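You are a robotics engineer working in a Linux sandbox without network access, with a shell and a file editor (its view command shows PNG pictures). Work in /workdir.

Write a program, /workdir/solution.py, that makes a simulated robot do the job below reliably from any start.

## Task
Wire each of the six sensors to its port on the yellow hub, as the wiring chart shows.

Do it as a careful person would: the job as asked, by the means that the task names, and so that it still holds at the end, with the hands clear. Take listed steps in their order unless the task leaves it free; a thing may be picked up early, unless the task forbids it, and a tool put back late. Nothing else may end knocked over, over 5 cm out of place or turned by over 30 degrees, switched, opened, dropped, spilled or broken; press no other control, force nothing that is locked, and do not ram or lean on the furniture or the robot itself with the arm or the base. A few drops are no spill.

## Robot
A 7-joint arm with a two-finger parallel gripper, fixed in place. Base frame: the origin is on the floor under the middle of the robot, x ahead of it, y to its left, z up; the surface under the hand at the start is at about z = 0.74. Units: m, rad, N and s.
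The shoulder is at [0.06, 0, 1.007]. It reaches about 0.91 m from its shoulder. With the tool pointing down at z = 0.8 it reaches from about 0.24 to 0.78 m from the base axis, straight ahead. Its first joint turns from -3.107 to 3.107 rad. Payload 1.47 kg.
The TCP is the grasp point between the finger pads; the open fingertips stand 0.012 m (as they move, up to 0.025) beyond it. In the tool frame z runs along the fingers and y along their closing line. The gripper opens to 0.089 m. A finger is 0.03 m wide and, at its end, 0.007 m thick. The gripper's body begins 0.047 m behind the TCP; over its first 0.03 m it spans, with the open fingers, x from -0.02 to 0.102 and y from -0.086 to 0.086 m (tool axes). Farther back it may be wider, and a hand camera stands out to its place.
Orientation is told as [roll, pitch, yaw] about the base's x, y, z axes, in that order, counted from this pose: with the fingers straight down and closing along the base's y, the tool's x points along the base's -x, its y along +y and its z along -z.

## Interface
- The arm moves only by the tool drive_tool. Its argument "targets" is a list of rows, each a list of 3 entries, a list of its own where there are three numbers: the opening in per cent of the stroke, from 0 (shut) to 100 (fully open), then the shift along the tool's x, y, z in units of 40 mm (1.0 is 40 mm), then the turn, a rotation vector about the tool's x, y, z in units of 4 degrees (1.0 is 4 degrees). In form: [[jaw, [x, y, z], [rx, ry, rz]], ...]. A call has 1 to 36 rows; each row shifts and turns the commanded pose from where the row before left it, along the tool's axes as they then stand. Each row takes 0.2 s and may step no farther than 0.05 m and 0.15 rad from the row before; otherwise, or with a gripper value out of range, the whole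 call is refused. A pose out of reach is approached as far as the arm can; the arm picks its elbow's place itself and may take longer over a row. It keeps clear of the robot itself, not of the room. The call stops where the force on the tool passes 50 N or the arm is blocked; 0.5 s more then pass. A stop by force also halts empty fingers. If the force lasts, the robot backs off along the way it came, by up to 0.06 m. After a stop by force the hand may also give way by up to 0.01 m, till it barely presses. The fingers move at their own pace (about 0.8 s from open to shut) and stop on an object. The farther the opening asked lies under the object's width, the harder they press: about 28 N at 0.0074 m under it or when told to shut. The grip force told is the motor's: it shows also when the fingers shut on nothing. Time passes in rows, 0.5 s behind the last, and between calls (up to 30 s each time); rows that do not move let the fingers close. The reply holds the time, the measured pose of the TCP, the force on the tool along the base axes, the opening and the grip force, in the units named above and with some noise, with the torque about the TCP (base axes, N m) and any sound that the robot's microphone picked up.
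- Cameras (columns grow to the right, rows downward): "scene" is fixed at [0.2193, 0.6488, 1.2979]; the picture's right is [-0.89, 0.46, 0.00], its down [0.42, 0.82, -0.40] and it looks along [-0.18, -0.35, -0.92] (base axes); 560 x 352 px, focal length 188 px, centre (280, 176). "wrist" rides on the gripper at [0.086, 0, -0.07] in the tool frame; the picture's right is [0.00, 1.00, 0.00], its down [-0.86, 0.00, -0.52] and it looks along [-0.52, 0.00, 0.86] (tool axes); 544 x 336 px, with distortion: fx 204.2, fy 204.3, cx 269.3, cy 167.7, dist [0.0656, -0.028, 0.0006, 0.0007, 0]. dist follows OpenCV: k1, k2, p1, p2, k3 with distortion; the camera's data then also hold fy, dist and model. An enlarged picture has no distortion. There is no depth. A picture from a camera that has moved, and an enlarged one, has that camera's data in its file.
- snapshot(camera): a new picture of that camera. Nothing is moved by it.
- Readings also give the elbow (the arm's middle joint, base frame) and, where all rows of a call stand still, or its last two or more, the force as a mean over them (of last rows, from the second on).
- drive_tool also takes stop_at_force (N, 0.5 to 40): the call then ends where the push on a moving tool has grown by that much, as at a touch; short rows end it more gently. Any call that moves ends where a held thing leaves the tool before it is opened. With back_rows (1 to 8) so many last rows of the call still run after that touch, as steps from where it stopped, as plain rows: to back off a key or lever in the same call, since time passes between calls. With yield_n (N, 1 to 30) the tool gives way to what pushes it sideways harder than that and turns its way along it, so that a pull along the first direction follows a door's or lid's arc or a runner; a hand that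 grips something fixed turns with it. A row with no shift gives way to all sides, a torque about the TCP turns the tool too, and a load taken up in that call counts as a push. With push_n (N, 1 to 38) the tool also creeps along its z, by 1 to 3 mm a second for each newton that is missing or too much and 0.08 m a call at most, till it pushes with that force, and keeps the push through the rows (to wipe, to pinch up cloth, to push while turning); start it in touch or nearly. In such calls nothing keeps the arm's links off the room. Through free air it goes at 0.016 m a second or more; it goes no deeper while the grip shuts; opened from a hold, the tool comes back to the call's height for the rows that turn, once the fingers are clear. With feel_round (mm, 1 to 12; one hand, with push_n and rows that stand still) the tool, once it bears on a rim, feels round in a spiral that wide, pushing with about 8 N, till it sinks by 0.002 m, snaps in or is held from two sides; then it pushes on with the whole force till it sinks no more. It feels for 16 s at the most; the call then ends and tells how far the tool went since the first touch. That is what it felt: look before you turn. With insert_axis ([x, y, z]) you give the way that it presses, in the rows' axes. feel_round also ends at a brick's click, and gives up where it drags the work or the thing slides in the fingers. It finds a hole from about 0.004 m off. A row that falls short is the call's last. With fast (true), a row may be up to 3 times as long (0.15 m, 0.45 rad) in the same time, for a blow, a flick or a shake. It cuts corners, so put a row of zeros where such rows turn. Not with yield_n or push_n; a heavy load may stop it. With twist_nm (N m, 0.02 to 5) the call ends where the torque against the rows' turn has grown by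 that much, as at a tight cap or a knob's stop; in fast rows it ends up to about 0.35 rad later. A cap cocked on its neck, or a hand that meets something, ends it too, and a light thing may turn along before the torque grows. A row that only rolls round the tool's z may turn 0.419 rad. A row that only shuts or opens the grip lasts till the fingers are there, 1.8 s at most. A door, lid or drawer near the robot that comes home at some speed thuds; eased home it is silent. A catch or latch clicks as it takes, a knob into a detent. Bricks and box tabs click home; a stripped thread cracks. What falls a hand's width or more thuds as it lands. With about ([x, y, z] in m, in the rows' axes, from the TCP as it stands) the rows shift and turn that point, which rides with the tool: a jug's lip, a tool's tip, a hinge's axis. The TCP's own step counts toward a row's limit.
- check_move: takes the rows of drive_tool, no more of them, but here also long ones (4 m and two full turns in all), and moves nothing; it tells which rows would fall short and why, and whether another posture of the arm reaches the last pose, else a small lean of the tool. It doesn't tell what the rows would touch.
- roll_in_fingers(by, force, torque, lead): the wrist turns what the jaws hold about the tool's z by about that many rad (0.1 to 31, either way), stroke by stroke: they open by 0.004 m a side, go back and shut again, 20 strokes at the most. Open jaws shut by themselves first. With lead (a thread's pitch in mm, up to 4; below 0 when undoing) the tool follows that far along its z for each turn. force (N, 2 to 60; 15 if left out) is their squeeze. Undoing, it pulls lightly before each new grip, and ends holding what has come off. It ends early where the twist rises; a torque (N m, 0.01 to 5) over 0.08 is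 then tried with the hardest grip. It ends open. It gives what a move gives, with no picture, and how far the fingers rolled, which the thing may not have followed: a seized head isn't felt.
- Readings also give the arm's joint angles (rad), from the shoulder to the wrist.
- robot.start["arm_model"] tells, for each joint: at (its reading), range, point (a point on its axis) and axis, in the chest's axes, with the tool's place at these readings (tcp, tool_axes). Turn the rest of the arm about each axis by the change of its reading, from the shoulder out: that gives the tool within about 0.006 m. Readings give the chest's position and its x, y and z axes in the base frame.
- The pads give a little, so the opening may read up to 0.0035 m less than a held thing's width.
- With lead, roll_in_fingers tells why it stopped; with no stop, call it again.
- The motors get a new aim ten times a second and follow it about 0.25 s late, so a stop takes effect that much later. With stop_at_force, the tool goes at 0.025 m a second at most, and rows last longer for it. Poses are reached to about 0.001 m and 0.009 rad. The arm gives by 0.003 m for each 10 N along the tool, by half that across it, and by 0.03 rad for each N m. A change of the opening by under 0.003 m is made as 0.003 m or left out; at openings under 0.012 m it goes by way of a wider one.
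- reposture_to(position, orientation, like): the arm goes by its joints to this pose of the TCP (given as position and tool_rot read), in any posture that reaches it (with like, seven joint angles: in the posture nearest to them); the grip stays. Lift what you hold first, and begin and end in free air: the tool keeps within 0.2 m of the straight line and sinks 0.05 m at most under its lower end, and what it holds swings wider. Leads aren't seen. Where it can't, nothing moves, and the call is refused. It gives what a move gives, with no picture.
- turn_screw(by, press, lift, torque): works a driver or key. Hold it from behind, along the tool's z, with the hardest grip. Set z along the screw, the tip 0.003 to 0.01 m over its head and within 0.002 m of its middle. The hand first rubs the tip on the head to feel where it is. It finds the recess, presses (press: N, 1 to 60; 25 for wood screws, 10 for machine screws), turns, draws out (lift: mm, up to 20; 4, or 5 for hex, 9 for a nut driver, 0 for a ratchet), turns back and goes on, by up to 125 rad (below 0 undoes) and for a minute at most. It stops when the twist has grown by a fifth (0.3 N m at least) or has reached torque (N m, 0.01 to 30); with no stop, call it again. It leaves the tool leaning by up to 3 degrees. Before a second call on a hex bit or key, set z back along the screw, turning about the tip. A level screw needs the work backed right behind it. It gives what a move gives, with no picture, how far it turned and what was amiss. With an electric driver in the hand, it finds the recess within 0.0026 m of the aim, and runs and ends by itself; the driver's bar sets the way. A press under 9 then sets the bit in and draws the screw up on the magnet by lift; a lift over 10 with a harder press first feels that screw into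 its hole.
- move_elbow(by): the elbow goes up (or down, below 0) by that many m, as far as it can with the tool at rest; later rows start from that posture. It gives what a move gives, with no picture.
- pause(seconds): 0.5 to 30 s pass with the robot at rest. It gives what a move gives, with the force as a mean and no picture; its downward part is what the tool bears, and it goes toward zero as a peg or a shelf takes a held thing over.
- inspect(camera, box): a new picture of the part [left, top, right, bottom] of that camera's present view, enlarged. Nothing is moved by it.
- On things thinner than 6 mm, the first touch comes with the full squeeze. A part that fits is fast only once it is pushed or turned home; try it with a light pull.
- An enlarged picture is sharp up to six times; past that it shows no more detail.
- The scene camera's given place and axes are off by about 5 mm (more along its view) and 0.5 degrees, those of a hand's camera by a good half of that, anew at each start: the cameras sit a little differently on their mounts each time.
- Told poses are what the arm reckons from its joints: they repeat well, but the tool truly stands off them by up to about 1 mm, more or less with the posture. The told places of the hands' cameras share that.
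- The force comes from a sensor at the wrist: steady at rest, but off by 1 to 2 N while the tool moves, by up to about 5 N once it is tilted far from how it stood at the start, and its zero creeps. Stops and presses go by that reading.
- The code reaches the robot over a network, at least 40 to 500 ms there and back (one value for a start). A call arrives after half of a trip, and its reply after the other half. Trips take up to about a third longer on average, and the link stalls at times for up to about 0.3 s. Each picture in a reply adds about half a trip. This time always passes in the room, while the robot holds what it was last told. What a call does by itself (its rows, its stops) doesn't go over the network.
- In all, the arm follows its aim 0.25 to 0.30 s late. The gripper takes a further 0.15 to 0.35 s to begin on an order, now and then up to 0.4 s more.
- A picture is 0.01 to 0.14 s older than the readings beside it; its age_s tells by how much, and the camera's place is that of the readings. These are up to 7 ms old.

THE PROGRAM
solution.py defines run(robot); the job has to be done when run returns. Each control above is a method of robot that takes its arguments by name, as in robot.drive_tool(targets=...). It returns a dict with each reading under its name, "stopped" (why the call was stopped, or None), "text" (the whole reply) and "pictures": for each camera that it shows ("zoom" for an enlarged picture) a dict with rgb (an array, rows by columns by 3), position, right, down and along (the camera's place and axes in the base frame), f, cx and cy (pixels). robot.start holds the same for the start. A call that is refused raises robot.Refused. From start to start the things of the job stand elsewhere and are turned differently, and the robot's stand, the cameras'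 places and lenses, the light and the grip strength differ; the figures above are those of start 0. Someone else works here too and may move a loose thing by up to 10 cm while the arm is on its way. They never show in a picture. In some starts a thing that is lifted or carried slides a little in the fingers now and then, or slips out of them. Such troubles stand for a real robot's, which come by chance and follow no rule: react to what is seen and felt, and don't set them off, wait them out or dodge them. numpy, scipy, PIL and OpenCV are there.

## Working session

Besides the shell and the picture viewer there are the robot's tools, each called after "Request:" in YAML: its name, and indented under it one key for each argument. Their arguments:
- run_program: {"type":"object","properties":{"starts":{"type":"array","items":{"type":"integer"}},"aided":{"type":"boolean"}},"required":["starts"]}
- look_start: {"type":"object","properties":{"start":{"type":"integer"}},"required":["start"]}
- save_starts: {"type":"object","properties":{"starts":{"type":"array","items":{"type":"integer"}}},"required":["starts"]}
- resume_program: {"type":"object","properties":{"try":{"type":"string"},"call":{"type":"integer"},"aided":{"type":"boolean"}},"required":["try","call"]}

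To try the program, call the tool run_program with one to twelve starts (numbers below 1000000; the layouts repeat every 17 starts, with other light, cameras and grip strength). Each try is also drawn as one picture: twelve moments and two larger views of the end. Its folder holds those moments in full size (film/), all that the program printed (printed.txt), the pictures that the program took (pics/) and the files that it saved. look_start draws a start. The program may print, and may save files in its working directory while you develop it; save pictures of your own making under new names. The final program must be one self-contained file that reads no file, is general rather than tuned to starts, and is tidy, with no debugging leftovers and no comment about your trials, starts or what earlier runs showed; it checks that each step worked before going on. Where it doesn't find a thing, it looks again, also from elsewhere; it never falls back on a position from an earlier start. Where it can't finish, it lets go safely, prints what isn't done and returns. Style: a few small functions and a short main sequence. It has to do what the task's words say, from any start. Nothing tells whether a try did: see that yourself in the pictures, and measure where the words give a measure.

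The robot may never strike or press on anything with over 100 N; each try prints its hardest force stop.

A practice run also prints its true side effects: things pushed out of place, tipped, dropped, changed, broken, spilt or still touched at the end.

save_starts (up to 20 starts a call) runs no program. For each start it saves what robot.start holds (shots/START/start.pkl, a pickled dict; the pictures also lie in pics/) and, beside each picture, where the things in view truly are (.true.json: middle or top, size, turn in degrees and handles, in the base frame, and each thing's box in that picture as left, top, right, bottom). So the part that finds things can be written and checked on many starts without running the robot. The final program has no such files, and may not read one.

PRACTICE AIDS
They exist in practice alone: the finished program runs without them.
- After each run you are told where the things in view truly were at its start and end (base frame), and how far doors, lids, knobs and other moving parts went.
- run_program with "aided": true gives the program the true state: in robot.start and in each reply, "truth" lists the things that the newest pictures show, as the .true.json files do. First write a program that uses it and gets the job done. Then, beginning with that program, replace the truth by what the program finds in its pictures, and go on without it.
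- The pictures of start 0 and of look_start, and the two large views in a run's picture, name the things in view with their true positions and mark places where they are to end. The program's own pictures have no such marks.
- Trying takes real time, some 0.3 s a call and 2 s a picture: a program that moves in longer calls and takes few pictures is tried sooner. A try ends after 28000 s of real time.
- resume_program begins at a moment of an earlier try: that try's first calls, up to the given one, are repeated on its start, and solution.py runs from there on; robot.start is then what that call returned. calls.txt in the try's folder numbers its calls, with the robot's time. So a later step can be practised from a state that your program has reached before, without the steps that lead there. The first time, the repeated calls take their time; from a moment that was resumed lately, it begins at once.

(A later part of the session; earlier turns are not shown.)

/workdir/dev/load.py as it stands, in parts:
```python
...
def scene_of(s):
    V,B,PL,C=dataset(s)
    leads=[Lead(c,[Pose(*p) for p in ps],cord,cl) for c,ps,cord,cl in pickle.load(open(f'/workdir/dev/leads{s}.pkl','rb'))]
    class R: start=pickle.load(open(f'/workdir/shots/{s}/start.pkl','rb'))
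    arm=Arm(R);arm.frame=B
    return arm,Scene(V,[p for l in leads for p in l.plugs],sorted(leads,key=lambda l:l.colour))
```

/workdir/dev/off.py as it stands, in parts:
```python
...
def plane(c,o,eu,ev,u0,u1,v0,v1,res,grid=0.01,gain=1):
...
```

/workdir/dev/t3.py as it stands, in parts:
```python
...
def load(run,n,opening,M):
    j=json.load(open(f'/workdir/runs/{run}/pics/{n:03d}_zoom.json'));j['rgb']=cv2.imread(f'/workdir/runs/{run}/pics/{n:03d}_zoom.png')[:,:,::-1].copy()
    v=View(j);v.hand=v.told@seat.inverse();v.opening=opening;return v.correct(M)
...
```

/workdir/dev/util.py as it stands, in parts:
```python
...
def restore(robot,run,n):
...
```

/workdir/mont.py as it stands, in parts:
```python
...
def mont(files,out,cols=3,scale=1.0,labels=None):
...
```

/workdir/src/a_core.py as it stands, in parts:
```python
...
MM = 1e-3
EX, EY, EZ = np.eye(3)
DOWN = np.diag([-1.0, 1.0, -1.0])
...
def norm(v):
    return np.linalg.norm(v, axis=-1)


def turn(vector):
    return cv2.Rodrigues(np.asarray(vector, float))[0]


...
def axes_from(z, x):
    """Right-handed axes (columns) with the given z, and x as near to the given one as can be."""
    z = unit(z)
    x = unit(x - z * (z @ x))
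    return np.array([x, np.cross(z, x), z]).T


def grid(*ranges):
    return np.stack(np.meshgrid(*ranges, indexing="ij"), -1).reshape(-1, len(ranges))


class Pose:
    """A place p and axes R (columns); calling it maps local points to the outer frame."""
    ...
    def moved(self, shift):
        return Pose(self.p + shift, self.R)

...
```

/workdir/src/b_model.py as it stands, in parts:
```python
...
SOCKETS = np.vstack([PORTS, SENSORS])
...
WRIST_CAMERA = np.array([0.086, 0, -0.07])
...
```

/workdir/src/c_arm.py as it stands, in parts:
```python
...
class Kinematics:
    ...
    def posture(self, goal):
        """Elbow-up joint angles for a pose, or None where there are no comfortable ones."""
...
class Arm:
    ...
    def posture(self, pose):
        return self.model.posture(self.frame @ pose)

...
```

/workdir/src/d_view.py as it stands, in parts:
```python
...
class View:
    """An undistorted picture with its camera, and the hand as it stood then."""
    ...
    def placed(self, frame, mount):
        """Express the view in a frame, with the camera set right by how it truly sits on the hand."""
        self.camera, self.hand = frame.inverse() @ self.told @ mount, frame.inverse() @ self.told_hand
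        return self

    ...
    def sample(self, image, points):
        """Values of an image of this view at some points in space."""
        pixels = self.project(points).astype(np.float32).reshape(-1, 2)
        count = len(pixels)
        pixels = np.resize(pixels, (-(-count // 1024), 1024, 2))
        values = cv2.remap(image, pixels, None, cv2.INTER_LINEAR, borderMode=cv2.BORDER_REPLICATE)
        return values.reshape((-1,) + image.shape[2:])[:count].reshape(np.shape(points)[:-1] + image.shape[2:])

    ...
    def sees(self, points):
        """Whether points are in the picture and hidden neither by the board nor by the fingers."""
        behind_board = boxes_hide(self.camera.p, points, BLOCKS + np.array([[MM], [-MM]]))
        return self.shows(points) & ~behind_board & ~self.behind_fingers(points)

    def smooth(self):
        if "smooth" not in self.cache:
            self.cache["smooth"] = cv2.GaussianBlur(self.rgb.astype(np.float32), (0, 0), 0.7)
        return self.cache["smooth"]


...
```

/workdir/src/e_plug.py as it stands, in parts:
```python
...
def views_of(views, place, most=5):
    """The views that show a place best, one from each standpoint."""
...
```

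```bash
cd /workdir && cat src/f_edge.py src/g_cord.py src/h_plan.py
```

```text
# ---------------------------------------------------------------- measuring a plug closely

def rim(index, along, radius, count=24):
    angles = np.arange(count) * 2 * np.pi / count
    return np.roll(np.c_[np.full(count, along), radius * np.cos(angles), radius * np.sin(angles)], index, 1)


RIMS = [np.vstack([rim(index, *ring) for ring in outline]) for index, outline in PARTS] + [rim(2, *BODY[1][-1])]


def plug_contour(plug, view):
    """Points on the edges of a plug that the view should show, with the outward direction of each."""
    eye, points, normals = plug.local(view.camera.p), [], []
    for corners in RIMS[:4 + int(eye[2] > 0.25 * norm(eye))]:
        hull = corners[cv2.convexHull(view.project(plug(corners)).astype(np.float32), returnPoints=False)[:, 0]]
        sides = np.roll(hull, -1, 0) - hull
        across = np.cross(sides, unit(hull - eye))
        ends = np.cumsum(norm(across))
        marks = np.arange(0.5 * MM, ends[-1], MM)
        k = np.searchsorted(ends, marks)
        points.append(hull[k] + sides[k] * (1 - (ends[k] - marks) / norm(across[k]))[:, None])
        normals.append(unit(across[k]) * np.sign((across[k] * (hull[k] - corners.mean(0))).sum(1))[:, None])
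    points, normals = np.vstack(points), np.vstack(normals)
    sight = (points + 0.3 * MM * normals)[:, None] + unit(eye - points)[:, None] * np.arange(0.5, 40, 2)[:, None] * MM
    clear = (part_distance(sight, PARTS).min(1) > 0) & view.sees(plug(points))
    return plug(points[clear]), normals[clear] @ plug.R.T


def edge_offsets(view, points, normals, search):
    """How far along its normal the clearest edge lies from each point, and how clear it is (0 to 1)."""
    if "log" not in view.cache:
        view.cache["log"] = np.log(view.smooth() + 12)
    cell = max(0.12 * MM, 0.6 * np.median(view.pixel_size(points)))
    steps = np.arange(-int(search / cell) - 2, int(search / cell) + 3) * cell
    profile = view.sample(view.cache["log"], points[:, None] + normals[:, None] * steps[:, None])
    change = profile[:, 2:] - profile[:, :-2]
    slope = norm(change - 0.6 * change.mean(-1, keepdims=True))
    best = (np.sqrt(slope) * np.exp(-0.5 * (steps[1:-1] / search) ** 2))[:, 1:-1].argmax(1) + 1
    three = np.array([slope[np.arange(len(points)), best + k] for k in (-1, 0, 1)])
    fine = np.clip(0.5 * (three[0] - three[2]) / np.minimum(three[0] - 2 * three[1] + three[2], -1e-6), -1, 1)
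    return steps[best + 1] + fine * cell, three[1] ** 2 / (three[1] ** 2 + 0.06 ** 2)


def fit_edges(plug, views, searches, belief=None):
    """Draw a plug's pose to the edges in some views; gives it with the share of its edges that are found.

    A belief is a pose, axes, and how far the shift and the turn along these may be off."""
    found = 0.0
    for search in searches:
        slopes, offsets, clear = [], [], []
        for view in views:
            points, normals = plug_contour(plug, view)
            if len(points) > 10:
                slopes.append(np.c_[normals, np.cross(points - plug.p, normals)])
                for values, new in zip((offsets, clear), edge_offsets(view, points, normals, search)):
                    values.append(new)
        if not slopes:
            return plug, 0.0
        slopes, offsets, clear = np.vstack(slopes), np.concatenate(offsets), np.concatenate(clear)
        found = np.mean(clear * np.exp(-(offsets / (0.4 * MM)) ** 2))
        weight = clear / (1 + (2.5 * offsets / search) ** 2) / (1.5 * MM) ** 2
        normal, pull = slopes.T @ (slopes * weight[:, None]), slopes.T @ (offsets * weight)
        if belief is not None:
            pose, axes, spread = belief
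            frame = np.kron(np.eye(2), axes)
            trust = frame @ np.diag(np.asarray(spread) ** -2.0) @ frame.T
            normal, pull = normal + trust, pull + trust @ np.r_[pose.p - plug.p, turn_vector(pose.R @ plug.R.T)]
        plug = plug.nudged(np.linalg.solve(normal + np.diag([2e5] * 3 + [30] * 3), pull))
    return plug, found


SEARCHES = np.array([2, 2, 1.5, 1.2, 1, 0.8, 0.6, 0.5, 0.5]) * MM


# ---------------------------------------------------------------- tracing cords

COLOURS = ("yellow", "white", "black", "green", "red", "purple")
YELLOW, WHITE, BLACK, GREEN, RED, PURPLE, GREY, ORANGE, BLUE = range(9)
# Tints as (log red over green, log blue over both), against the white of the labels.
TINTS = ((YELLOW, 0.2, -1.0), (GREEN, -0.5, -0.1), (RED, 0.95, -0.5), (RED, 0.65, -0.3), (PURPLE, 0.35, 0.4),
         (GREY, 0.0, 0.0), (GREY, 0.15, -0.25), (ORANGE, 0.8, -0.9), (ORANGE, 0.5, -0.5), (BLUE, -0.14, 0.27))
CORD_STEP = 5 * MM
BENDS = np.array([[0.0, 0.0]] + [[size * np.cos(a), size * np.sin(a)] for k, size in enumerate((0.15, 0.35, 0.7))
                                 for a in (np.arange(6) + k / 2) * np.pi / 3])


def label_white(views):
    points = (SENSORS[:, None] + grid(np.linspace(-37, -20, 8), np.linspace(-22, 22, 12), [1]) * MM).reshape(-1, 3)
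    return np.percentile(np.vstack([v.sample(v.smooth(), points)[v.sees(points)] for v in views]), 70, axis=0)


def colour_classes(view, white, width):
    """The class of each pixel; width is that of a cord, in pixels."""
    red, green, blue = cv2.split(np.log((view.smooth() + 5) / (white + 5).astype(np.float32)))
    a, b, light = red - green, blue - (red + green) / 2, (red + green + blue) / 3
    nearest = np.argmin([(a - np.float32(x)) ** 2 + (b - np.float32(y)) ** 2 for _, x, y in TINTS], 0)
    classes = np.array([tint[0] for tint in TINTS], np.uint8)[nearest]
    groove = cv2.morphologyEx(light, cv2.MORPH_BLACKHAT, np.ones((int(2 * width) | 1,) * 2))
    classes[(classes == GREY) & (light > -0.9)] = WHITE
    classes[(classes == GREY) & (light < -1.35)] = BLACK
    classes[np.isin(classes, (GREY, BLUE, YELLOW, ORANGE)) & (green < -1.3) & (red < -1.1) & (groove > 0.3)] = BLACK
    return classes


def solid_depth(view, plugs):
    """How far along the view the board, a finger or a plug stops the sight, for every second pixel."""
    rows, columns = view.rgb.shape[:2]
    x, y = np.meshgrid(np.arange(0.5, columns, 2) - view.centre[0], np.arange(0.5, rows, 2) - view.centre[1])
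    rays = np.dstack([x, y, np.full(x.shape, view.f)]) @ view.camera.R.T / view.f
    depth = np.full(x.shape, 9, np.float32)
    for frame, boxes in ((ORIGIN, BLOCKS), (view.hand, finger_boxes(view.opening) + np.array([[-MM], [MM]]))):
        slow = np.moveaxis(1 / (rays @ frame.R + 1e-9), -1, 0).astype(np.float32)
        for low, high in (boxes - frame.local(view.camera.p)).astype(np.float32):
            a, b = low[:, None, None] * slow, high[:, None, None] * slow
            enter, leave = np.minimum(a, b).max(0), np.maximum(a, b).min(0)
            depth = np.where((enter < leave) & (enter > 0), np.minimum(depth, enter), depth)
    x, y, z = np.moveaxis(view.camera.p + rays * depth[..., None], -1, 0) / MM
    on_board, on_top = (depth < 9) & (z < 47), (np.abs(z - 5) < 0.1) | (np.abs(z - 20.5) < 0.1)
    view.cache["like"] = {WHITE: on_board & (on_top | (x > 60)),
                          BLACK: on_board & ~on_top & ((x > 60) | (np.abs(y) > 116))}
    for plug, corners in itertools.product([p for p in plugs if view.shows(p.p, -50)], RIMS[:4]):
        covered = np.zeros(depth.shape, np.uint8)
        cv2.fillConvexPoly(covered, cv2.convexHull((view.project(plug(corners)) / 2).astype(np.int32)), 1)
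        depth[covered > 0] = np.minimum(depth[covered > 0], view.camera.local(plug(corners.mean(0)))[2] - 4 * MM)
    return depth


def cord_map(view, white, colour):
    """For each pixel, how well it suits the middle of a cord of this colour: 1 well, 0 no telling, -1 not at all."""
    width = 2 * CORD_RADIUS * view.f / (view.camera.p[2] - 0.02)
    if "classes" not in view.cache:
        view.cache["classes"] = colour_classes(view, white, width)
    if colour not in view.cache:
        classes = view.cache["classes"]
        own = (classes == colour).astype(np.uint8)
        depth = cv2.distanceTransform(own, cv2.DIST_L2, 3) - cv2.distanceTransform(1 - own, cv2.DIST_L2, 3)
        value = np.clip(cv2.GaussianBlur(depth, (0, 0), 0.8) / (0.4 * width), np.where(classes == BLUE, -1, -0.6), 1)
        value[cv2.morphologyEx(own, cv2.MORPH_OPEN, np.ones((int(1.9 * width) | 1,) * 2)) > 0] = 0
        if colour in view.cache["like"]:
            like = cv2.dilate(cv2.resize(view.cache["like"][colour].astype(np.uint8), own.shape[::-1]), np.ones((3, 3)))
            value[(like > 0) & (value > 0)] *= 0.25
        view.cache[colour] = value.astype(np.float16)
    return view.cache[colour]


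def stack(images):
    size = np.max([image.shape for image in images], 0)
    return np.array([np.pad(image, [(0, rest) for rest in size - image.shape]) for image in images])


class CordField:
    """Tells how well points in space suit a cord of one colour, by all views that see them."""

    def __init__(self, views, solid, white, colour):
        self.maps = stack([cord_map(view, white, colour) for view in views])
        self.solid = solid
        lenses = [np.array([[v.f, 0, v.centre[0] + 0.5], [0, v.f, v.centre[1] + 0.5], [0, 0, 1]]) @ v.camera.R.T for v in views]
        self.lenses = np.array([np.c_[lens, -lens @ v.camera.p] for lens, v in zip(lenses, views)], np.float32)

    def __call__(self, points):
        x, y, z = np.moveaxis(self.lenses @ np.c_[points, np.ones(len(points))].T.astype(np.float32), 1, 0)
        x, y = x / np.maximum(z, MM), y / np.maximum(z, MM)
        v, k = np.nonzero((z > 0.03) & (x >= 0) & (y >= 0) & (x < self.maps.shape[2]) & (y < self.maps.shape[1]))
        x, y = x[v, k].astype(int), y[v, k].astype(int)
        seen = z[v, k] < self.solid[v, y // 2, x // 2] + MM
        value = np.bincount(k, seen * self.maps[v, y, x], len(points)) / (np.bincount(k, seen, len(points)) + 0.7)
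        return value - 1.5 * inside_board(points)


def inside_board(points):
    x, y, z = points.T
    inside = z < 0.5 * MM
    for low, high in BLOCKS:
        inside |= (z < high[2]) & (x > low[0]) & (x < high[0]) & (y > low[1]) & (y < high[1])
    return inside


def trace(field, plug, steps, ends=(), width=250):
    """Follow a cord from a plug's boot, to that of one of the ends if any are given.

    Gives its mean merit, its points and the plug at which it ends."""
    ways = unit(np.c_[np.ones(len(BENDS)), 5 * BENDS]) @ plug.R.T
    points, merit = np.tile(plug(BOOT_END), (len(ways), 1)), np.zeros(len(ways))
    boots = np.array([end(BOOT_END) for end in ends])
    history, best = [], (-np.inf, 0, 0)
    for step in range(steps + (3 if ends else 0)):
        side = unit(np.cross(ways, [0.3, 0.5, 0.81]))[:, None]
        ways = unit(ways[:, None] + BENDS[:, :1] * side + BENDS[:, 1:] * np.cross(ways[:, None], side)).reshape(-1, 3)
        points = np.repeat(points, len(BENDS), 0) + CORD_STEP * ways
        merit = (merit[:, None] - 1.5 * norm(BENDS) ** 2).ravel() + field(points)
        miss = cdist(points, boots).min(1) / CORD_STEP if ends else 0 * merit
        order = np.argsort(2 * np.maximum(miss - 0.9 * max(steps - step, 0) - 1, 0) - merit)[:6 * width]
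        cells = np.c_[points[order] / (3 * MM), ways[order] * 2].round().astype(int) @ 61 ** np.arange(6)
        keep = order[np.sort(np.unique(cells, return_index=True)[1])[:width]]
        points, ways, merit = points[keep], ways[keep], merit[keep]
        history.append((points, keep // len(BENDS)))
        if step >= steps - (4 if ends else 1):
            final = merit - 2.5 * miss[keep]
            best = max(best, (final.max() / (step + 1), step, final.argmax()))
    cord, k = [], best[2]
    for points, parents in history[best[1]::-1]:
        cord, k = [points[k]] + cord, parents[k]
    cord = np.array([plug(BOOT_END)] + cord)
    cord[1:-1] = (cord[:-2] + 2 * cord[1:-1] + cord[2:]) / 4
    return best[0], cord, ends[norm(boots - cord[-1]).argmin()] if ends else None


class Lead:
    """A cord as points from the first plug to the second, which may not have been found."""

    def __init__(self, colour, plugs, cord, clarity):
        self.colour, self.plugs, self.cord, self.clarity = colour, plugs, cord, clarity


def find_leads(views, white, plugs):
    """Trace the cords from plug to plug, the clearest first."""
    solid = stack([solid_depth(view, plugs) for view in views])
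    fields = {colour: CordField(views, solid, white, colour) for colour in range(len(COLOURS))}
    fit = {(plug, colour): trace(field, plug, 4, width=20)[0] + trace(field, plug, 10, width=30)[0]
           for plug in plugs for colour, field in fields.items()}
    plugs, leads, steps = list(plugs), [], round(CORD_LENGTH / CORD_STEP)
    for paired, least in ((True, 0.45), (True, 0.15), (False, 0.0)):
        if not plugs or not fields:
            break
        slots, traces = list(fields) * 2, []
        for row, column in zip(*linear_sum_assignment([[-fit[plug, colour] for colour in slots] for plug in plugs])):
            plug, colour = plugs[row], slots[column]
            ends = [end for end in plugs if paired and end is not plug and norm(end.p - plug.p) < CORD_LENGTH + 0.04]
            if ends or not paired:
                traces.append((*trace(fields[colour], plug, steps, ends), plug, colour))
        for merit, cord, end, plug, colour in sorted(traces, key=lambda t: -t[0]):
            own = [plug, end] if paired else [plug]
            if merit > least and colour in fields and all(p in plugs for p in own):
                leads.append(Lead(colour, own, cord, fields.pop(colour)(cord)))
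                plugs = [p for p in plugs if p not in own]
    return leads


# ---------------------------------------------------------------- choosing grasps

PLUG_BALLS = np.array([[0, 0, 1, 7], [0, 0, -6, 7], [0, 0, -13, 7], [0, 0, -20, 7], [0, 0, -28, 3], [0, 0, -32.5, 3],
                       [9, 0, 0, 4.5], [13, 0, 0, 4.5], [17, 0, 0, 4]]) * MM
ROOM = np.vstack([BLOCKS, FITTINGS, TABLE - [0, 0, MM], FURNITURE])
BOOT_HOLD = PAD_HALF + 8.1 * MM


def plug_balls(plug):
    return np.c_[plug(PLUG_BALLS[:, :3]), PLUG_BALLS[:, 3]]


def box_outline(boxes):
    """Points on the edges and faces of boxes, closer together on small ones."""
    points = []
    for low, high in boxes:
        counts = np.clip(np.ceil((high - low) / (16 * MM)).astype(int) + 1, 2, 4)
        cells = grid(*[np.linspace(0, 1, count) for count in counts])
        points.append(low + cells[((cells == 0) | (cells == 1)).sum(1) >= 2] * (high - low))
    return np.vstack(points)


def room_clearance(places, turns, opening):
    """How far the hand stays from the fixed things at each of some poses."""
    points = (places[:, None] + box_outline(hand_boxes(opening)) @ turns.transpose(0, 2, 1)).astype(np.float32)
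    near = [box for box in ROOM if (box[0] < points.max((0, 1)) + 0.01).all() and (box[1] > points.min((0, 1)) - 0.01).all()]
    return box_distance(points, np.array(near, np.float32)).min(1)


def touched(places, turns, boxes, balls):
    """For each pose of the hand and each ball, how much the ball is in the way of some boxes on the hand (0 to 1)."""
    local = ((balls[None, :, :3] - places[:, None]) @ turns).astype(np.float32)
    return np.clip((balls[:, 3] + 1.5 * MM - box_distance(local, boxes.astype(np.float32))) / (3 * MM), 0, 1)


class Scene:
    """The plugs and leads that a round of views shows."""

    def __init__(self, views, plugs, leads):
        self.views, self.plugs, self.leads = views, plugs, leads

    def obstacles(self, near, reach, without=None, skipped=()):
        """Balls for the plugs and cords round a place, with a weight that tells how bad it is to touch each."""
        balls = [np.c_[plug_balls(plug), np.full(len(PLUG_BALLS), 2.0)] for plug in self.plugs if plug is not without]
        for lead in self.leads:
            sure = np.convolve(lead.clarity, np.ones(5) / 5, "same") > 0.1
            sure[list(skipped) if lead is without else []] = False
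            balls.append(np.c_[lead.cord[sure], np.tile([CORD_RADIUS, 0.35], (sure.sum(), 1))])
        balls = np.vstack(balls + [np.zeros((0, 5))])
        return balls[norm(balls[:, :3] - near) < reach]


class Grasp:
    """A pose and an opening from which the fingers close on a plug, or on the cord at one of its points."""

    def __init__(self, cost, hand, opening, width, plug=None, index=None):
        self.cost, self.hand, self.opening, self.width, self.plug, self.index = cost, hand, opening, width, plug, index


def best_hand(arm, hands, costs, opening, balls, foreign):
    """The cheapest of some poses of the hand that is in reach and free, with its cost."""
    places, turns = np.array([hand.p for hand in hands]), np.array([hand.R for hand in hands])
    lean = np.arccos(np.clip(-turns[:, 2, 2], -1, 1))
    costs = np.where(lean < 0.8, costs + 1.2 * lean ** 2, np.inf)
    free = np.isfinite(costs)
    if free.any():
        costs[free] = np.where(room_clearance(places[free], turns[free], opening) > 1.5 * MM, costs[free], np.inf)
    free = np.nonzero(np.isfinite(costs))[0]
    jaws = np.array([[[-PAD_HALF, -opening / 2, -45 * MM], [PAD_HALF, opening / 2, TIP_Z]]])
    costs[free] += touched(places[free], turns[free], hand_boxes(opening), balls) @ balls[:, 4]
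    costs[free] += touched(places[free], turns[free], jaws, foreign) @ foreign[:, 4]
    for k in np.argsort(costs)[:len(free)]:
        if costs[k] < 6 and arm.reaches(hands[k], hands[k].moved(-0.06 * hands[k].R[:, 2])):
            return costs[k], hands[k]
    return np.inf, None


def hand_on(thing, roll, pitch, held_at):
    """The hand turned against a thing from the straight hold, so that the thing's origin is at a place in the tool frame."""
    R = thing.R @ turn(EX * roll) @ DOWN @ turn(EY * pitch)
    return Pose(thing.p - R @ held_at, R)


def plug_grasp(arm, scene, lead, plug):
    """The best grasp from which a plug can be put in: by its body if it stands, else by its boot."""
    balls = scene.obstacles(plug.p, 0.17, plug)
    foreign = balls[(cdist(balls[:, :3], lead.cord).min(1) > 0.1 * MM) | (norm(balls[:, :3] - plug(BOOT_END)) > 0.03)]
    upright = np.arctan2(-plug.R[2, 1], plug.R[2, 2])
    grasps = []
    for opening in (15 * MM, 22 * MM):
        hands, costs = [], []
        for lean, pitch, depth in grid([0, -0.15, 0.15, -0.35, 0.35, -0.6, 0.6], np.linspace(-0.45, 0.45, 7), [8, 6.2, 5.4, 4.6]):
            roll = wrap(upright + lean)
            if abs(roll) < 1.95:
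                hands.append(hand_on(plug, roll, pitch, [BOOT_HOLD, 0, TIP_Z - (depth - 13 * np.sin(pitch)) * MM]))
                costs.append(0.3 + 2 * pitch ** 2 + 0.25 * max(0, 6.2 - depth) ** 2 + 0.3 * (opening < 0.02) + max(0, abs(roll) - 1.6))
        if hands:
            grasps.append(Grasp(*best_hand(arm, hands, np.array(costs), opening, balls, foreign), opening, 8 * MM, plug))
    for opening in (21 * MM, 28 * MM) if plug.R[2, 2] > 0.4 else ():
        choices = grid([0, -0.25, 0.25], np.linspace(-0.45, 0.45, 7), [0, 8, -8], [12, 6])
        hands = [hand_on(plug, roll, pitch, [x * MM, 0, TIP_Z - depth * MM]) for roll, pitch, x, depth in choices]
        costs = choices ** 2 @ [8, 2, 0.003, -0.004] + 0.58 + 0.3 * (opening < 0.025)
        grasps.append(Grasp(*best_hand(arm, hands, costs, opening, balls, foreign), opening, 13.8 * MM, plug))
    return min(grasps, key=lambda grasp: grasp.cost, default=Grasp(np.inf, None, 0, 0))


def cord_grasp(arm, scene, lead, wish):
    """The best pinch on a cord; wish gives a cost for each of its points."""
    best, opening = Grasp(np.inf, None, 0, 0), 16 * MM
    sure = np.convolve(lead.clarity, np.ones(5) / 5, "same")
    wish = wish + 3 * np.clip(0.5 - sure, 0, 1) + 0.3 * np.clip(6 - box_distance(lead.cord, SOLIDS) / MM, 0, 4)
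    for k in sorted(range(4, len(lead.cord) - 4, 2), key=lambda k: wish[k]):
        along = unit(lead.cord[k + 2] - lead.cord[k - 2])
        if wish[k] + 0.2 > best.cost or abs(along[2]) > 0.75 or sure[k] < 0.25:
            continue
        hands, costs = [], []
        for side, roll, pitch, depth in grid([1, -1], [0, -0.3, 0.3], [0, -0.3, 0.3, -0.6, 0.6], [7, 4, 2, 1]):
            spot = Pose(lead.cord[k], axes_from(EZ, side * along))
            hands.append(hand_on(spot, roll, pitch, [-np.sign(pitch) * 11 * MM * (depth < 5), 0, TIP_Z - depth * MM]))
            costs.append(wish[k] + along[2] ** 2 + 0.06 * max(0, 5 - depth) ** 2)
        balls = scene.obstacles(lead.cord[k], 0.17)
        foreign = scene.obstacles(lead.cord[k], 0.06, lead, range(max(0, k - 5), min(len(lead.cord), k + 6)))
        grasp = Grasp(*best_hand(arm, hands, np.array(costs), opening, balls, foreign), opening, 2 * CORD_RADIUS, index=k)
        best = min(best, grasp, key=lambda g: g.cost)
    return best
```

```bash
cd /workdir && cat src/j_bench.py src/k_act.py dev/util.py dev/load.py dev/e11.py dev/e10.py dev/build.sh mont.py
```

```text
# ---------------------------------------------------------------- looking at the bench

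CLEAR = 0.17
OUTER_ROUND = [(0, 0.11), (0, 0.33), (0.18, 0.37), (0.18, 0.19), (0.18, 0), (0.18, -0.19), (0.18, -0.37), (0, -0.33), (0, -0.11)]
INNER_ROUND = [(-0.13, -0.3), (-0.13, -0.1), (-0.13, 0.1), (-0.13, 0.3)]


class Bench:
    """The arm and its camera at the board, and what is known of the job."""

    def __init__(self, robot):
        self.robot, self.arm = robot, Arm(robot)
        self.eyes = Eyes(robot, self.arm)
        self.white, self.wiring = None, []
        self.seated = {}

    def stand_at(self, eye, spin=0.0, pitch=0.45, roll=0.0):
        """Bring the camera to a place, or as near to it as the arm reaches."""
        inward = unit((self.arm.frame.inverse().p - eye) * [1, 1, 0])
        for pull, more_spin, more_pitch in grid(np.arange(0, 0.25, 0.025), [0, 0.5, -0.5], [0, 0.2, -0.2]):
            R = turn(EZ * (np.pi + spin + more_spin)) @ DOWN @ turn(EY * (pitch + more_pitch)) @ turn(EX * roll)
            pose = Pose(eye + pull * inward - R @ self.eyes.seat.p, R)
            if self.arm.reaches(pose):
                self.arm.travel(pose, CLEAR)
                return self.arm.raise_elbow()

    def look_round(self, standpoints):
        self.arm.jaw = FULL_OPENING
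        if norm(self.arm.pose.p[:2] - standpoints[-1]) < norm(self.arm.pose.p[:2] - standpoints[0]):
            standpoints = standpoints[::-1]
        views = []
        for x, y in standpoints:
            self.stand_at(np.array([x, y, 0.29]))
            aim = 0.03 if x == 0 else x - 0.02
            views += [self.eyes.look_at([aim, np.clip(y + side, -0.32, 0.32), 0], 1.7) for side in (-0.13, 0.13)]
        return views

    def settle_in(self):
        """Find the board and how the camera sits on the hand; gives the views taken for that."""
        self.arm.frame = find_board(View(self.robot.start["pictures"]["scene"]))[0]
        self.arm.jaw = FULL_OPENING
        self.stand_at(np.array([0.1, 0, 0.38]), pitch=0.3)
        self.arm.frame = find_board(self.eyes.look_at([0.05, 0, 0], 1.05).placed(ORIGIN, ORIGIN))[0]
        views = []
        for side in (-1, 1):
            self.stand_at(np.array([0.06, 0.1 * side, 0.28]), 1.3 * side, -0.1, -0.25 * side)
            views += [self.eyes.look_at([0.03, side * y, 0.03], 2.2) for y in (0.07, -0.06)]
        views += self.look_round(OUTER_ROUND)
        self.arm.frame, self.eyes.mount = calibrate(views, self.arm.frame)
        self.white = label_white(views)
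        return views

    def scene_in(self, views):
        known = list(self.seated.values())
        plugs = known + find_plugs(views, known)
        return Scene(views, plugs, find_leads(views, self.white, plugs))


# ---------------------------------------------------------------- taking hold

def close_looks(bench, hover, target):
    """Two views of a target, the second from the pose above the grasp."""
    arm, views = bench.arm, []
    asides = [hover.moved(side * 0.05 * hover.R[:, 1] + 0.02 * EZ) for side in (1, -1)]
    asides = [pose for pose in asides if arm.reaches(pose)]
    for pose in sorted(asides, key=lambda pose: -pose.p[0])[:1] + [hover]:
        if not arm.travel(pose, 0 if views else CLEAR):
            raise Setback("the hand was stopped on its way")
        views.append(bench.eyes.look_at(target, 3))
    return views


def cord_shift(bench, views, lead, index):
    """How far a piece of cord lies from where it was traced."""
    piece = lead.cord[max(0, index - 3):index + 4]
    frame = axes_from(piece[-1] - piece[0], EZ)
    shifts = grid(np.arange(-6, 6.1, 0.5), np.arange(-6, 6.1, 0.5), [0]) * MM @ frame.T
    field = CordField(views, stack([solid_depth(view, ()) for view in views]), bench.white, lead.colour)
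    merit = field((shifts[:, None] + piece).reshape(-1, 3)).reshape(len(shifts), -1).mean(1)
    if merit.max() < 0.1:
        raise Setback("the cord is not where it was")
    good = merit > merit.max() - 0.1
    return shifts[good][norm(shifts[good]).argmin()]


def take(bench, scene, lead, grasp):
    """Look closely, go down and close on a plug or a cord; gives its pose in the hand."""
    arm, hand = bench.arm, grasp.hand
    arm.jaw = grasp.opening
    target = lead.cord[grasp.index] if grasp.plug is None else grasp.plug([0, 0, -0.008])
    views = close_looks(bench, hand.moved(-0.06 * hand.R[:, 2]), target)
    if grasp.plug is None:
        shift = cord_shift(bench, views, lead, grasp.index)
        thing, hand = Pose(target + shift, hand.R), hand.moved(shift)
    else:
        thing = refine_plug(grasp.plug, views, [p for p in scene.plugs if p is not grasp.plug])[0]
        if orange_share(thing, views) < 0.55 or norm(thing.p - grasp.plug.p) > 6 * MM:
            raise Setback("the plug is not where it was")
        yaw = np.cross(grasp.plug.R[:, 0], thing.R[:, 0]) @ hand.R[:, 2]
        hand = hand.turned(hand.R[:, 2] * yaw, grasp.plug.p).moved(thing.p - grasp.plug.p)
    lowest = hand(box_outline(finger_boxes(grasp.opening)))[:, 2].min()
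    hand = hand.moved(EZ * max(0, 0.4 * MM - lowest))
    if not arm.move(hand.moved(-0.05 * hand.R[:, 2]), hand, stop_at_force=6):
        if hand.local(arm.pose.p)[2] < -2.5 * MM:
            raise Setback("the fingers met something")
    arm.grip(0)
    if abs(arm.opening - grasp.width) > 2.5 * MM:
        raise Setback("the fingers did not close on the thing")
    return arm.pose.inverse() @ thing


def carry(arm, *goals, limit=7):
    """Move what is held through some poses, stopping if its cord pulls."""
    width = arm.opening
    done = arm.move(*arm.route(*goals), stop_at_force=limit)
    if arm.opening < width - 2.5 * MM:
        raise Setback("the thing slipped out")
    if not done:
        raise Setback("the cord caught")


def let_go(arm, opening):
    arm.grip(opening)
    arm.shift(-0.06 * arm.pose.R[:, 2])


# ---------------------------------------------------------------- turning a plug pin down

RAIL_WALL = (20 * MM, TOP)
PIN_BALL, PIN_RADIUS = 32.5 * MM, 2.7 * MM


def held_roll(held):
    """How far a held plug's pin is turned about the boot, away from along the fingers."""
    return np.arctan2(held.R[2, 1], -held.R[2, 2])


def roll_path(held, y):
    """Poses of the hand and the plug that turn the pin down against the rail's wall."""
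    wall, top = RAIL_WALL
    roll = held_roll(held)
    start = max(0.45, np.pi / 2 - abs(roll))
    lean = start - np.pi / 2 + abs(roll)
    side = np.sign(roll)

    def plug_at(rise, slope):
        height = top - np.interp(rise, [0.45, 1.0], [11, 4.5]) * MM
        place = [wall + PIN_RADIUS + PIN_BALL * np.cos(rise), y, height + PIN_BALL * np.sin(rise)]
        return Pose(place, axes_from([np.cos(slope), 0, np.sin(slope)], side * EY))

    shares = np.linspace(0, 1, 9)
    rises = start + (np.pi / 2 - start) * shares
    return ([plug_at(rise, start - lean * share) @ held.inverse() for rise, share in zip(rises, shares)],
            [plug_at(rise, rise) for rise in rises])


def roll_upright(bench, held, y):
    """Roll the held plug in the fingers till its pin points down; gives its new pose in the hand."""
    arm, (hands, plugs) = bench.arm, roll_path(held, y)
    ready = hands[0].moved(5 * MM * EX)
    carry(arm, ready.moved(0.05 * EZ), ready)
    if not arm.move(*hands, stop_at_force=14):
        arm.shift([0.008, 0, 0.01])
        raise Setback("the plug did not turn")
    held = arm.pose.inverse() @ plugs[-1]
    arm.shift([0.004, 0, 0.01])
    return held


# ---------------------------------------------------------------- putting a plug in

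def measure_held(bench, held, by_boot):
    """The pose of the held plug in the hand, from a close view."""
    hand = bench.arm.pose
    view = bench.eyes.look_at((hand @ held)([0, 0, -0.012]), 4)
    guess, fits = hand @ held, []
    belief = guess, hand.R, [0.002, 0.0005, 0.002, 0.3 if by_boot else 0.05, 0.3, 0.03]
    for roll, pitch in grid([0, -0.2, 0.2] if by_boot else [0], [0, -0.2, 0.2]):
        fits.append(fit_edges(guess.turned(hand.R @ [roll, pitch, 0], guess.p), [view], SEARCHES, belief))
    plug, found = max(fits, key=lambda fit: fit[1])
    if found < 0.55:
        raise Setback("the plug is not seen in the hand")
    return hand.inverse() @ plug


def plug_over(socket, heading, gap):
    """An upright plug with its pin's tip so far above a socket; at heading 0 its boot points at the robot."""
    return Pose(SOCKETS[socket] - PIN_TIP + gap * EZ, turn(EZ * (np.pi + heading)))


def push_in(bench, held, socket, heading, by_boot):
    """Line the held plug up with a socket and push it home."""
    arm = bench.arm
    for gap in (10 * MM, 4 * MM, 4 * MM):
        goal = plug_over(socket, heading, gap) @ held.inverse()
        carry(arm, goal)
        before, held = held, measure_held(bench, held, by_boot)
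        if norm(before(PIN_TIP) - held(PIN_TIP)) < 1.5 * MM and gap < 5 * MM:
            break
    arm.move(plug_over(socket, heading, 3 * MM) @ held.inverse())
    arm.move(plug_over(socket, heading, -22 * MM) @ held.inverse(), step=2 * MM, stop_at_force=24)
    if "snap" not in arm.reply["text"]:
        raise Setback("the plug did not click in")
    arm.shift(EZ * arm.force[2] * 0.4 * MM)
    bench.seated[socket] = plug_over(socket, heading, -9 * MM)


import pickle, time, os
np.set_printoptions(precision=4,suppress=True,linewidth=170)
P=lambda q:(q.p,q.R)
def pack(v): return (dict(rgb=v.rgb,f=v.f,cx=v.centre[0],cy=v.centre[1],position=v.told.p,right=v.told.R[:,0],down=v.told.R[:,1],along=v.told.R[:,2]),P(v.told_hand),v.opening)
def fmt(p): return '%s z%s x%s'%((p.p*1e3).round(1),p.R[:,2].round(2),p.R[:,0].round(2))
class Counted:
    def __init__(s,robot,n=0,start=None): s.r=robot;s.n=n;s.start=start or robot.start;s.t=0;s.Refused=robot.Refused
    def __getattr__(s,k):
        f=getattr(s.r,k)
        def g(**kw):
            s.n+=1;r=f(**kw);s.t=r.get('t',s.t)
            if r.get('stopped') or 'heard' in r['text']: LOG('   call',s.n,k,r.get('stopped'),[l for l in r['text'].split('\n') if 'heard' in l],np.round(r['ft_force'],1),'open %.4f'%r['opening'])
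            return r
        return g
def LOG(*a):
    with open('log.txt','a') as f: print(*a,file=f)
def save(bench,scene=None):
    d=dict(start=bench.robot.start,frame=P(bench.arm.frame),mount=P(bench.eyes.mount),white=bench.white,wiring=bench.wiring,seated={k:P(v) for k,v in bench.seated.items()},jaw=bench.arm.jaw)
    if scene is not None:
        d.update(views=[pack(v) for v in scene.views],plugs=[P(p) for p in scene.plugs],leads=[(l.colour,[scene.plugs.index(p) for p in l.plugs],l.cord,l.clarity) for l in scene.leads])
        cv2.imwrite('sk%04d.png'%bench.robot.n,sketch(scene.leads,scene.plugs))
    pickle.dump(d,open('st%04d.pkl'%bench.robot.n,'wb'));LOG('saved',bench.robot.n,'t=%.0f'%bench.robot.t)
def restore(robot,run,n):
    d=pickle.load(open('/workdir/runs/%s/st%04d.pkl'%(run,n),'rb'))
    bench=Bench(Counted(robot,n,d['start']) if robot else type('R',(),dict(start=d['start'])))
    bench.arm.frame,bench.eyes.mount,bench.white,bench.wiring=Pose(*d['frame']),Pose(*d['mount']),d['white'],d['wiring']
    bench.seated={k:Pose(*v) for k,v in d['seated'].items()}
    if robot: bench.arm.note(robot.start)
    bench.arm.jaw=d['jaw'];scene=None
    if 'views' in d:
        plugs=[next((q for q in bench.seated.values() if norm(q.p-p[0])<1e-9),Pose(*p)) for p in d['plugs']]
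        scene=Scene([View(p,Pose(*h),o).placed(bench.arm.frame,bench.eyes.mount) for p,h,o in d['views']],plugs,[Lead(c,[plugs[i] for i in I],cord,cl) for c,I,cord,cl in d['leads']])
    return bench,scene
def draw(view,plugs=(),cords=(),scale=1.0,pts=None):
    im=cv2.resize(view.rgb[:,:,::-1],None,fx=scale,fy=scale,interpolation=cv2.INTER_CUBIC)
    F=lambda P:np.round(((view.project(P)+.5)*scale-.5)*16).astype(np.int32)
    for k,p in enumerate(plugs):
        if not view.shows(p.p,-200): continue
        for part in PARTS: cv2.polylines(im,[cv2.convexHull(F(p(plug_skin((part,),0.001))))],True,(0,255,0),1,cv2.LINE_AA,4)
    for c in cords: cv2.polylines(im,[F(c)],False,(255,255,0),1,cv2.LINE_AA,4)
    if pts is not None:
        for q in F(pts): cv2.circle(im,tuple(q.tolist()),16,(255,0,255),-1,cv2.LINE_AA,4)
    return im
PAL=[(0,220,255),(255,255,255),(0,0,0),(0,200,0),(0,0,220),(200,0,160)]
def sketch(leads,plugs,w=900,h=560):
    im=np.full((h,w,3),(150,120,100),np.uint8)
    F=lambda Q:np.c_[w/2-Q[:,1]*1000,280-Q[:,0]*1000].round().astype(np.int32)
    for lo,hi in BLOCKS[[3,0,1,2,4]]:
        a,b=F(np.array([lo,hi]));cv2.rectangle(im,a.tolist(),b.tolist(),(110,110,110) if hi[2]>.01 else (170,170,170),-1)
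    for q in F(np.vstack([SOCKETS,HOLES])): cv2.circle(im,q.tolist(),6,(190,190,190),1)
    for p in plugs:
        for part in PARTS[::-1]: cv2.fillConvexPoly(im,cv2.convexHull(F(p(plug_skin((part,),.002)))),(0,130,255) if part is BODY or part is BOOT else (220,220,220))
    seg=sorted(((l.cord[k][2],k,l) for l in leads for k in range(len(l.cord)-1)),key=lambda t:t[0])
    for z,k,l in seg:
        a,b=F(l.cord[k:k+2]);cv2.line(im,a.tolist(),b.tolist(),PAL[l.colour],int(2+z/.025) if l.clarity[k]>.05 else 1)
    return im
SHOTS=[]
def shot(label,im):
    im=np.ascontiguousarray(cv2.resize(im,(480,300),interpolation=cv2.INTER_AREA));cv2.putText(im,label,(3,14),0,0.5,(0,255,255),1);SHOTS.append(im)
    L=SHOTS+[SHOTS[0]*0]*(-len(SHOTS)%4)
    cv2.imwrite('sheet.png',np.vstack([np.hstack(L[i:i+4]) for i in range(0,len(L),4)]))
def scene_shot(bench,label,point=None,zoom=3):
    v=View(bench.robot.start['pictures']['scene']).placed(bench.arm.frame,ORIGIN)
    c=v.project(bench.arm.pose.p if point is None else point);h=np.array([280,176])/zoom;c=np.clip(c,h,np.array([560,352])-h)
    shot(label,bench.robot.inspect(camera='scene',box=np.r_[c-h,c+h].tolist())['pictures']['zoom']['rgb'][:,:,::-1])
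def wrist_shot(bench,label,point,zoom=1.05,plugs=()):
    shot(label,draw(bench.eyes.look_at(point,zoom),plugs))
import glob,pickle,sys,time
sys.path.insert(0,'/workdir')
from mont import mont
for _f in sorted(glob.glob('/workdir/src/[a-y]_*.py')): exec(compile(open(_f).read(),_f,'exec'))
np.set_printoptions(precision=4,suppress=True,linewidth=170)
def dataset(s):
    d=pickle.load(open(f'/workdir/runs/0{13 if s<9 else 14}_start{s}/log.pkl','rb'))
    M=Pose(*d['mount']);B=Pose(*d['board']);mk=lambda L:[View(p,Pose(*h),o).placed(B,M) for p,h,o in L]
    return mk(d['views'])[:-1],Pose(*d['board']),[B.inverse()@Pose(*p) for p in d['plugs']],mk(d['chart'])
def draw(view,plugs=(),cords=(),scale=1.0,pts=None):
    im=cv2.resize(view.rgb[:,:,::-1],None,fx=scale,fy=scale,interpolation=cv2.INTER_CUBIC)
    F=lambda P:np.round(((view.project(P)+.5)*scale-.5)*16).astype(np.int32)
    for k,p in enumerate(plugs):
        if not view.shows(p.p,-30): continue
        for part in (BODY,BOOT,COLLAR,PIN):
            cv2.polylines(im,[cv2.convexHull(F(p(plug_skin((part,),0.001))))],True,(0,255,0) if part in(BODY,BOOT) else (255,255,0),1,cv2.LINE_AA,4) if False else cv2.polylines(im,[cv2.convexHull(F(p(plug_skin((part,),0.001))))],True,(0,255,0) if part[1][0,1]<0.0061 and part is not PIN else (255,255,0),1,cv2.LINE_AA,4)
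        cv2.putText(im,str(k),tuple((F(p.p)//16).tolist()),0,.4,(255,255,255))
    for c in cords:
        cv2.polylines(im,[F(c)],False,(255,255,0),1,cv2.LINE_AA,4)
    if pts is not None:
        for q in F(pts): cv2.circle(im,tuple(q.tolist()),16,(255,0,255),-1,cv2.LINE_AA,4)
    return im
def truth_match(p,T):
    c=p([0.0065,0,-0.01375]);T=[t for t in T if 'plug' in t['name']]
    t=min(T,key=lambda t:norm(c-t['centre']))
    return (c-t['centre'])*1e3,t['tilt'],np.degrees(np.arccos(p.R[2,2]))
def crop(v,c,plugs=(),cords=(),size=.045,out=200):
    h=size/v.pixel_size(c);px=v.project(c);sc=out/(2*h)
    w=View(dict(rgb=cv2.warpAffine(v.rgb,np.array([[sc,0,-(px[0]-h)*sc],[0,sc,-(px[1]-h)*sc]]),(out,out),flags=cv2.INTER_CUBIC),f=v.f*sc,cx=(v.centre[0]-px[0]+h)*sc,cy=(v.centre[1]-px[1]+h)*sc,position=v.camera.p,right=v.camera.R[:,0],down=v.camera.R[:,1],along=v.camera.R[:,2]))
    return draw(w,plugs,cords)
def scene_of(s):
    V,B,PL,C=dataset(s)
    leads=[Lead(c,[Pose(*p) for p in ps],cord,cl) for c,ps,cord,cl in pickle.load(open(f'/workdir/dev/leads{s}.pkl','rb'))]
    class R: start=pickle.load(open(f'/workdir/shots/{s}/start.pkl','rb'))
    arm=Arm(R);arm.frame=B
    return arm,Scene(V,[p for l in leads for p in l.plugs],sorted(leads,key=lambda l:l.colour))
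def run(robot):
    three=robot.start['position'][1]>0.15
    bench,scene=restore(robot,*(('015_start3',44) if three else ('015_start5',46)));arm=bench.arm
    L={COLOURS[l.colour]:l for l in scene.leads}
    try:
      if three:
        lead=L['black'];g=cord_grasp(arm,scene,lead,np.abs(np.arange(len(lead.cord))-32)*.03);T=max(g.index,len(lead.cord)-g.index)*.005+.04
      else:
        lead=L['green'];g=plug_grasp(arm,scene,lead,lead.plugs[0]);T=.36
      print(g.cost,g.index,fmt(g.hand))
      held=take(bench,scene,lead,g);print('open',arm.opening,arm.force);scene_shot(bench,'taken')
      carry(arm,arm.pose.moved(EZ*.1));scene_shot(bench,'up');print(arm.force)
      y=arm.pose.p[1]
      carry(arm,Pose([0,y,T+.07],arm.pose.R));scene_shot(bench,'apex',arm.pose.p-EZ*.15,2);print(arm.force);wrist_shot(bench,'apex',arm.pose.p-EZ*.15)
      R=turn(EZ*np.pi/2)@DOWN
      arm.move(*arm.route(Pose([-.19,y,T+.07],R)));scene_shot(bench,'over',arm.pose.p-EZ*.15,2)
      end=Pose([-.19,y-T-.02,.04],R)
      arm.move(*arm.route(Pose([-.19,y,T*.8],R),Pose([-.19,y-.6*T,T*.65],R)),step=.025);scene_shot(bench,'mid',arm.pose.p-EZ*.1,2)
      arm.move(*arm.route(end),step=.025);scene_shot(bench,'end',end.p+EY*.1,2)
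      let_go(arm,.03);arm.jaw=FULL_OPENING
      bench.stand_at(np.array([-.16,y-.15,.29]));wrist_shot(bench,'after',[-.19,y-.15,0],1.3)
    except Setback as e:
      print('setback',e,arm.force,fmt(arm.pose));scene_shot(bench,'fail');wrist_shot(bench,'fail',arm.pose.p)
    print(bench.robot.t)
def run(robot):
    t0=time.time();bench=Bench(Counted(robot));views=bench.settle_in();t1=time.time()
    bench.stand_at(np.array([.02,0,.45]),0,1.45)
    C=[bench.eyes.look_at([.35,0,.27],z) for z in(1.05,1.6)];pickle.dump([pack(v) for v in C],open('chart.pkl','wb'))
    bench.stand_at(np.array([0,0,.29]))
    scene=bench.scene_in(views);save(bench,scene)
    print(bench.robot.n,'%.0f %.0f %.0f'%(bench.robot.t,t1-t0,time.time()-t1),len(scene.plugs),' '.join('%s%d:%.2f'%(COLOURS[l.colour][0],len(l.plugs),l.clarity.mean()) for l in scene.leads))
#!/bin/bash
cd /workdir; cat src/[a-y]_*.py "$@" > solution.py; python3 -m py_compile solution.py && wc -l solution.py
import sys,cv2,numpy as np
def mont(files,out,cols=3,scale=1.0,labels=None):
    ims=[cv2.imread(f) if isinstance(f,str) else f for f in files]
    h=max(i.shape[0] for i in ims);w=max(i.shape[1] for i in ims)
    res=[]
    for k,i in enumerate(ims):
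        c=np.zeros((h,w,3),np.uint8);c[:i.shape[0],:i.shape[1]]=i
        if scale!=1: c=cv2.resize(c,None,fx=scale,fy=scale,interpolation=cv2.INTER_CUBIC if scale>1 else cv2.INTER_AREA)
        lab=labels[k] if labels else (files[k].split('/')[-1][:-4] if isinstance(files[k],str) else str(k))
        cv2.putText(c,lab,(3,14),0,0.45,(0,255,255),1)
        res.append(c)
    while len(res)%cols: res.append(res[0]*0)
    cv2.imwrite(out,np.vstack([np.hstack(res[i:i+cols]) for i in range(0,len(res),cols)]))
if __name__=='__main__':
    mont(sys.argv[4:],sys.argv[1],int(sys.argv[2]),float(sys.argv[3]))
```

```bash
cd /workdir && cat > dev/t16.py <<'E'
exec(open('/workdir/dev/load.py').read());exec(open('/workdir/dev/util.py').read())
ims=[]
for run,n in (('015_start3',44),('015_start5',46)):
    b,sc=restore(None,run,n)
    C=[View(p,Pose(*h),o).placed(b.arm.frame,b.eyes.mount) for p,h,o in pickle.load(open(f'/workdir/runs/{run}/chart.pkl','rb'))]
    for v in C: ims.append(v.rgb[:,:,::-1].copy());print(v.rgb.shape,v.f,v.camera.p,v.camera.R[:,2])
mont(ims,'v/chart.png',2)
E
python3 dev/t16.py; nproc; cat runs/015_start3/calls.txt | tail -5
```

```text
(333, 544, 3) 211.1 [ 0.0231 -0.0009  0.4489] [ 0.6881  0.377  -0.62  ]
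(333, 544, 3) 329.4 [ 0.0231 -0.0009  0.4489] [ 0.6881  0.377  -0.62  ]
(333, 544, 3) 211.1 [ 0.0185 -0.0043  0.4523] [ 0.685   0.3782 -0.6227]
(333, 544, 3) 329.4 [ 0.0185 -0.0044  0.4524] [ 0.6851  0.3781 -0.6227]
2
40 51.0 s move_elbow
41 51.3 s inspect
42 51.7 s inspect
43 54.4 s drive_tool
44 55.5 s move_elbow
```

View /workdir/v/chart.png

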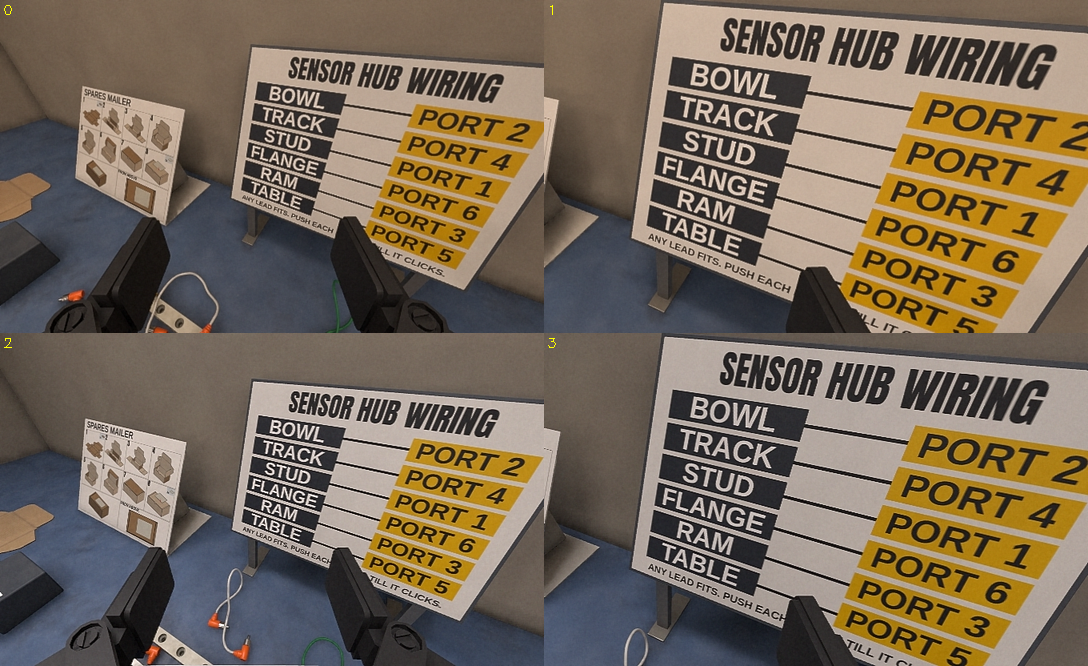

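```bash
cd /workdir && cat > src/i_chart.py <<'E'


# ---------------------------------------------------------------- reading the chart

CHART = Pose([0.29, 0, 0.12], axes_from([0.907, 0, -0.421], -EY))
LABEL = Pose([-0.029, 0, 0], axes_from(-EZ, -EY))
PRINT_CELL = 0.4 * MM


def flat_picture(view, plane, across, down):
    """A piece of a plane as if seen square on."""
    points = plane(grid(down, across, [0])[:, [1, 0, 2]]).reshape(len(down), len(across), 3)
    return view.sample(view.smooth(), points), view.sees(points)


def box_corners(mask):
    """Corners of the chart's boxes in a mask, from top to bottom; each goes round from its top left."""
    mask = cv2.morphologyEx(mask.astype(np.uint8), cv2.MORPH_OPEN, np.ones((1, 3)))
    boxes = []
    for contour in cv2.findContours(mask, cv2.RETR_LIST, cv2.CHAIN_APPROX_NONE)[0]:
        points = contour[:, 0].astype(np.float32)
        rows = np.bincount(contour[:, 0, 0] - contour[:, 0, 0].min())
        corners = points[[(points @ way).argmax() for way in ([-1, -1], [1, -1], [1, 1], [-1, 1])]]
        width, height = norm(corners[1] - corners[0]), norm(corners[3] - corners[0])
        if 80 < width < 200 and 20 < height < 50 and cv2.contourArea(contour) > 0.6 * width * height:
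            boxes.append(corners)
    return sorted(boxes, key=lambda corners: corners[0, 1])
E
cat > dev/t17.py <<'E'
exec(open('/workdir/dev/load.py').read());exec(open('/workdir/dev/util.py').read())
ims=[]
for run,n in (('015_start3',44),('015_start5',46)):
    b,sc=restore(None,run,n)
    C=[View(p,Pose(*h),o).placed(b.arm.frame,b.eyes.mount) for p,h,o in pickle.load(open(f'/workdir/runs/{run}/chart.pkl','rb'))]
    im,seen=flat_picture(C[0],CHART,np.arange(-260,260)*MM,np.arange(-340,30)*MM)
    ims.append(im[:,:,::-1].clip(0,255).astype(np.uint8))
    L=[]
    for p in SOCKETS:
        ps=[flat_picture(v,LABEL.moved(p),np.arange(-30,30,.4)*MM,np.arange(-16,16,.4)*MM) for v in views_of(sc.views,LABEL.moved(p).p+EZ*MM)]
        L.append(np.median([a for a,s in ps],0)[:,:,::-1].astype(np.uint8))
    ims.append(np.vstack([np.hstack(L[i:i+3]) for i in range(0,12,3)]))
mont(ims,'v/chart.png',2)
for s in range(17):
    arm,_=scene_of(s);R=turn(EZ*np.pi)@DOWN@turn(EY*1.3)
    print(s,[arm.posture(Pose(np.array([x,0,z])-R@WRIST_CAMERA,R)) is not None for x,z in((.02,.45),(.05,.45),(.02,.5),(.05,.5),(-.02,.45))])
E
python3 dev/t17.py
```

```text
0 [False, False, False, False, False]
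1 [False, False, False, False, False]
2 [False, False, False, False, False]
3 [False, False, False, False, False]
4 [False, False, False, False, False]
5 [False, False, False, False, False]
6 [False, False, False, False, False]
7 [False, False, False, False, False]
8 [False, False, True, True, True]
9 [False, False, False, False, False]
10 [False, False, False, False, False]
11 [False, False, False, False, False]
12 [False, False, False, False, False]
13 [False, False, False, False, False]
14 [False, False, False, False, False]
15 [False, False, True, True, False]
16 [False, False, False, False, False]
```

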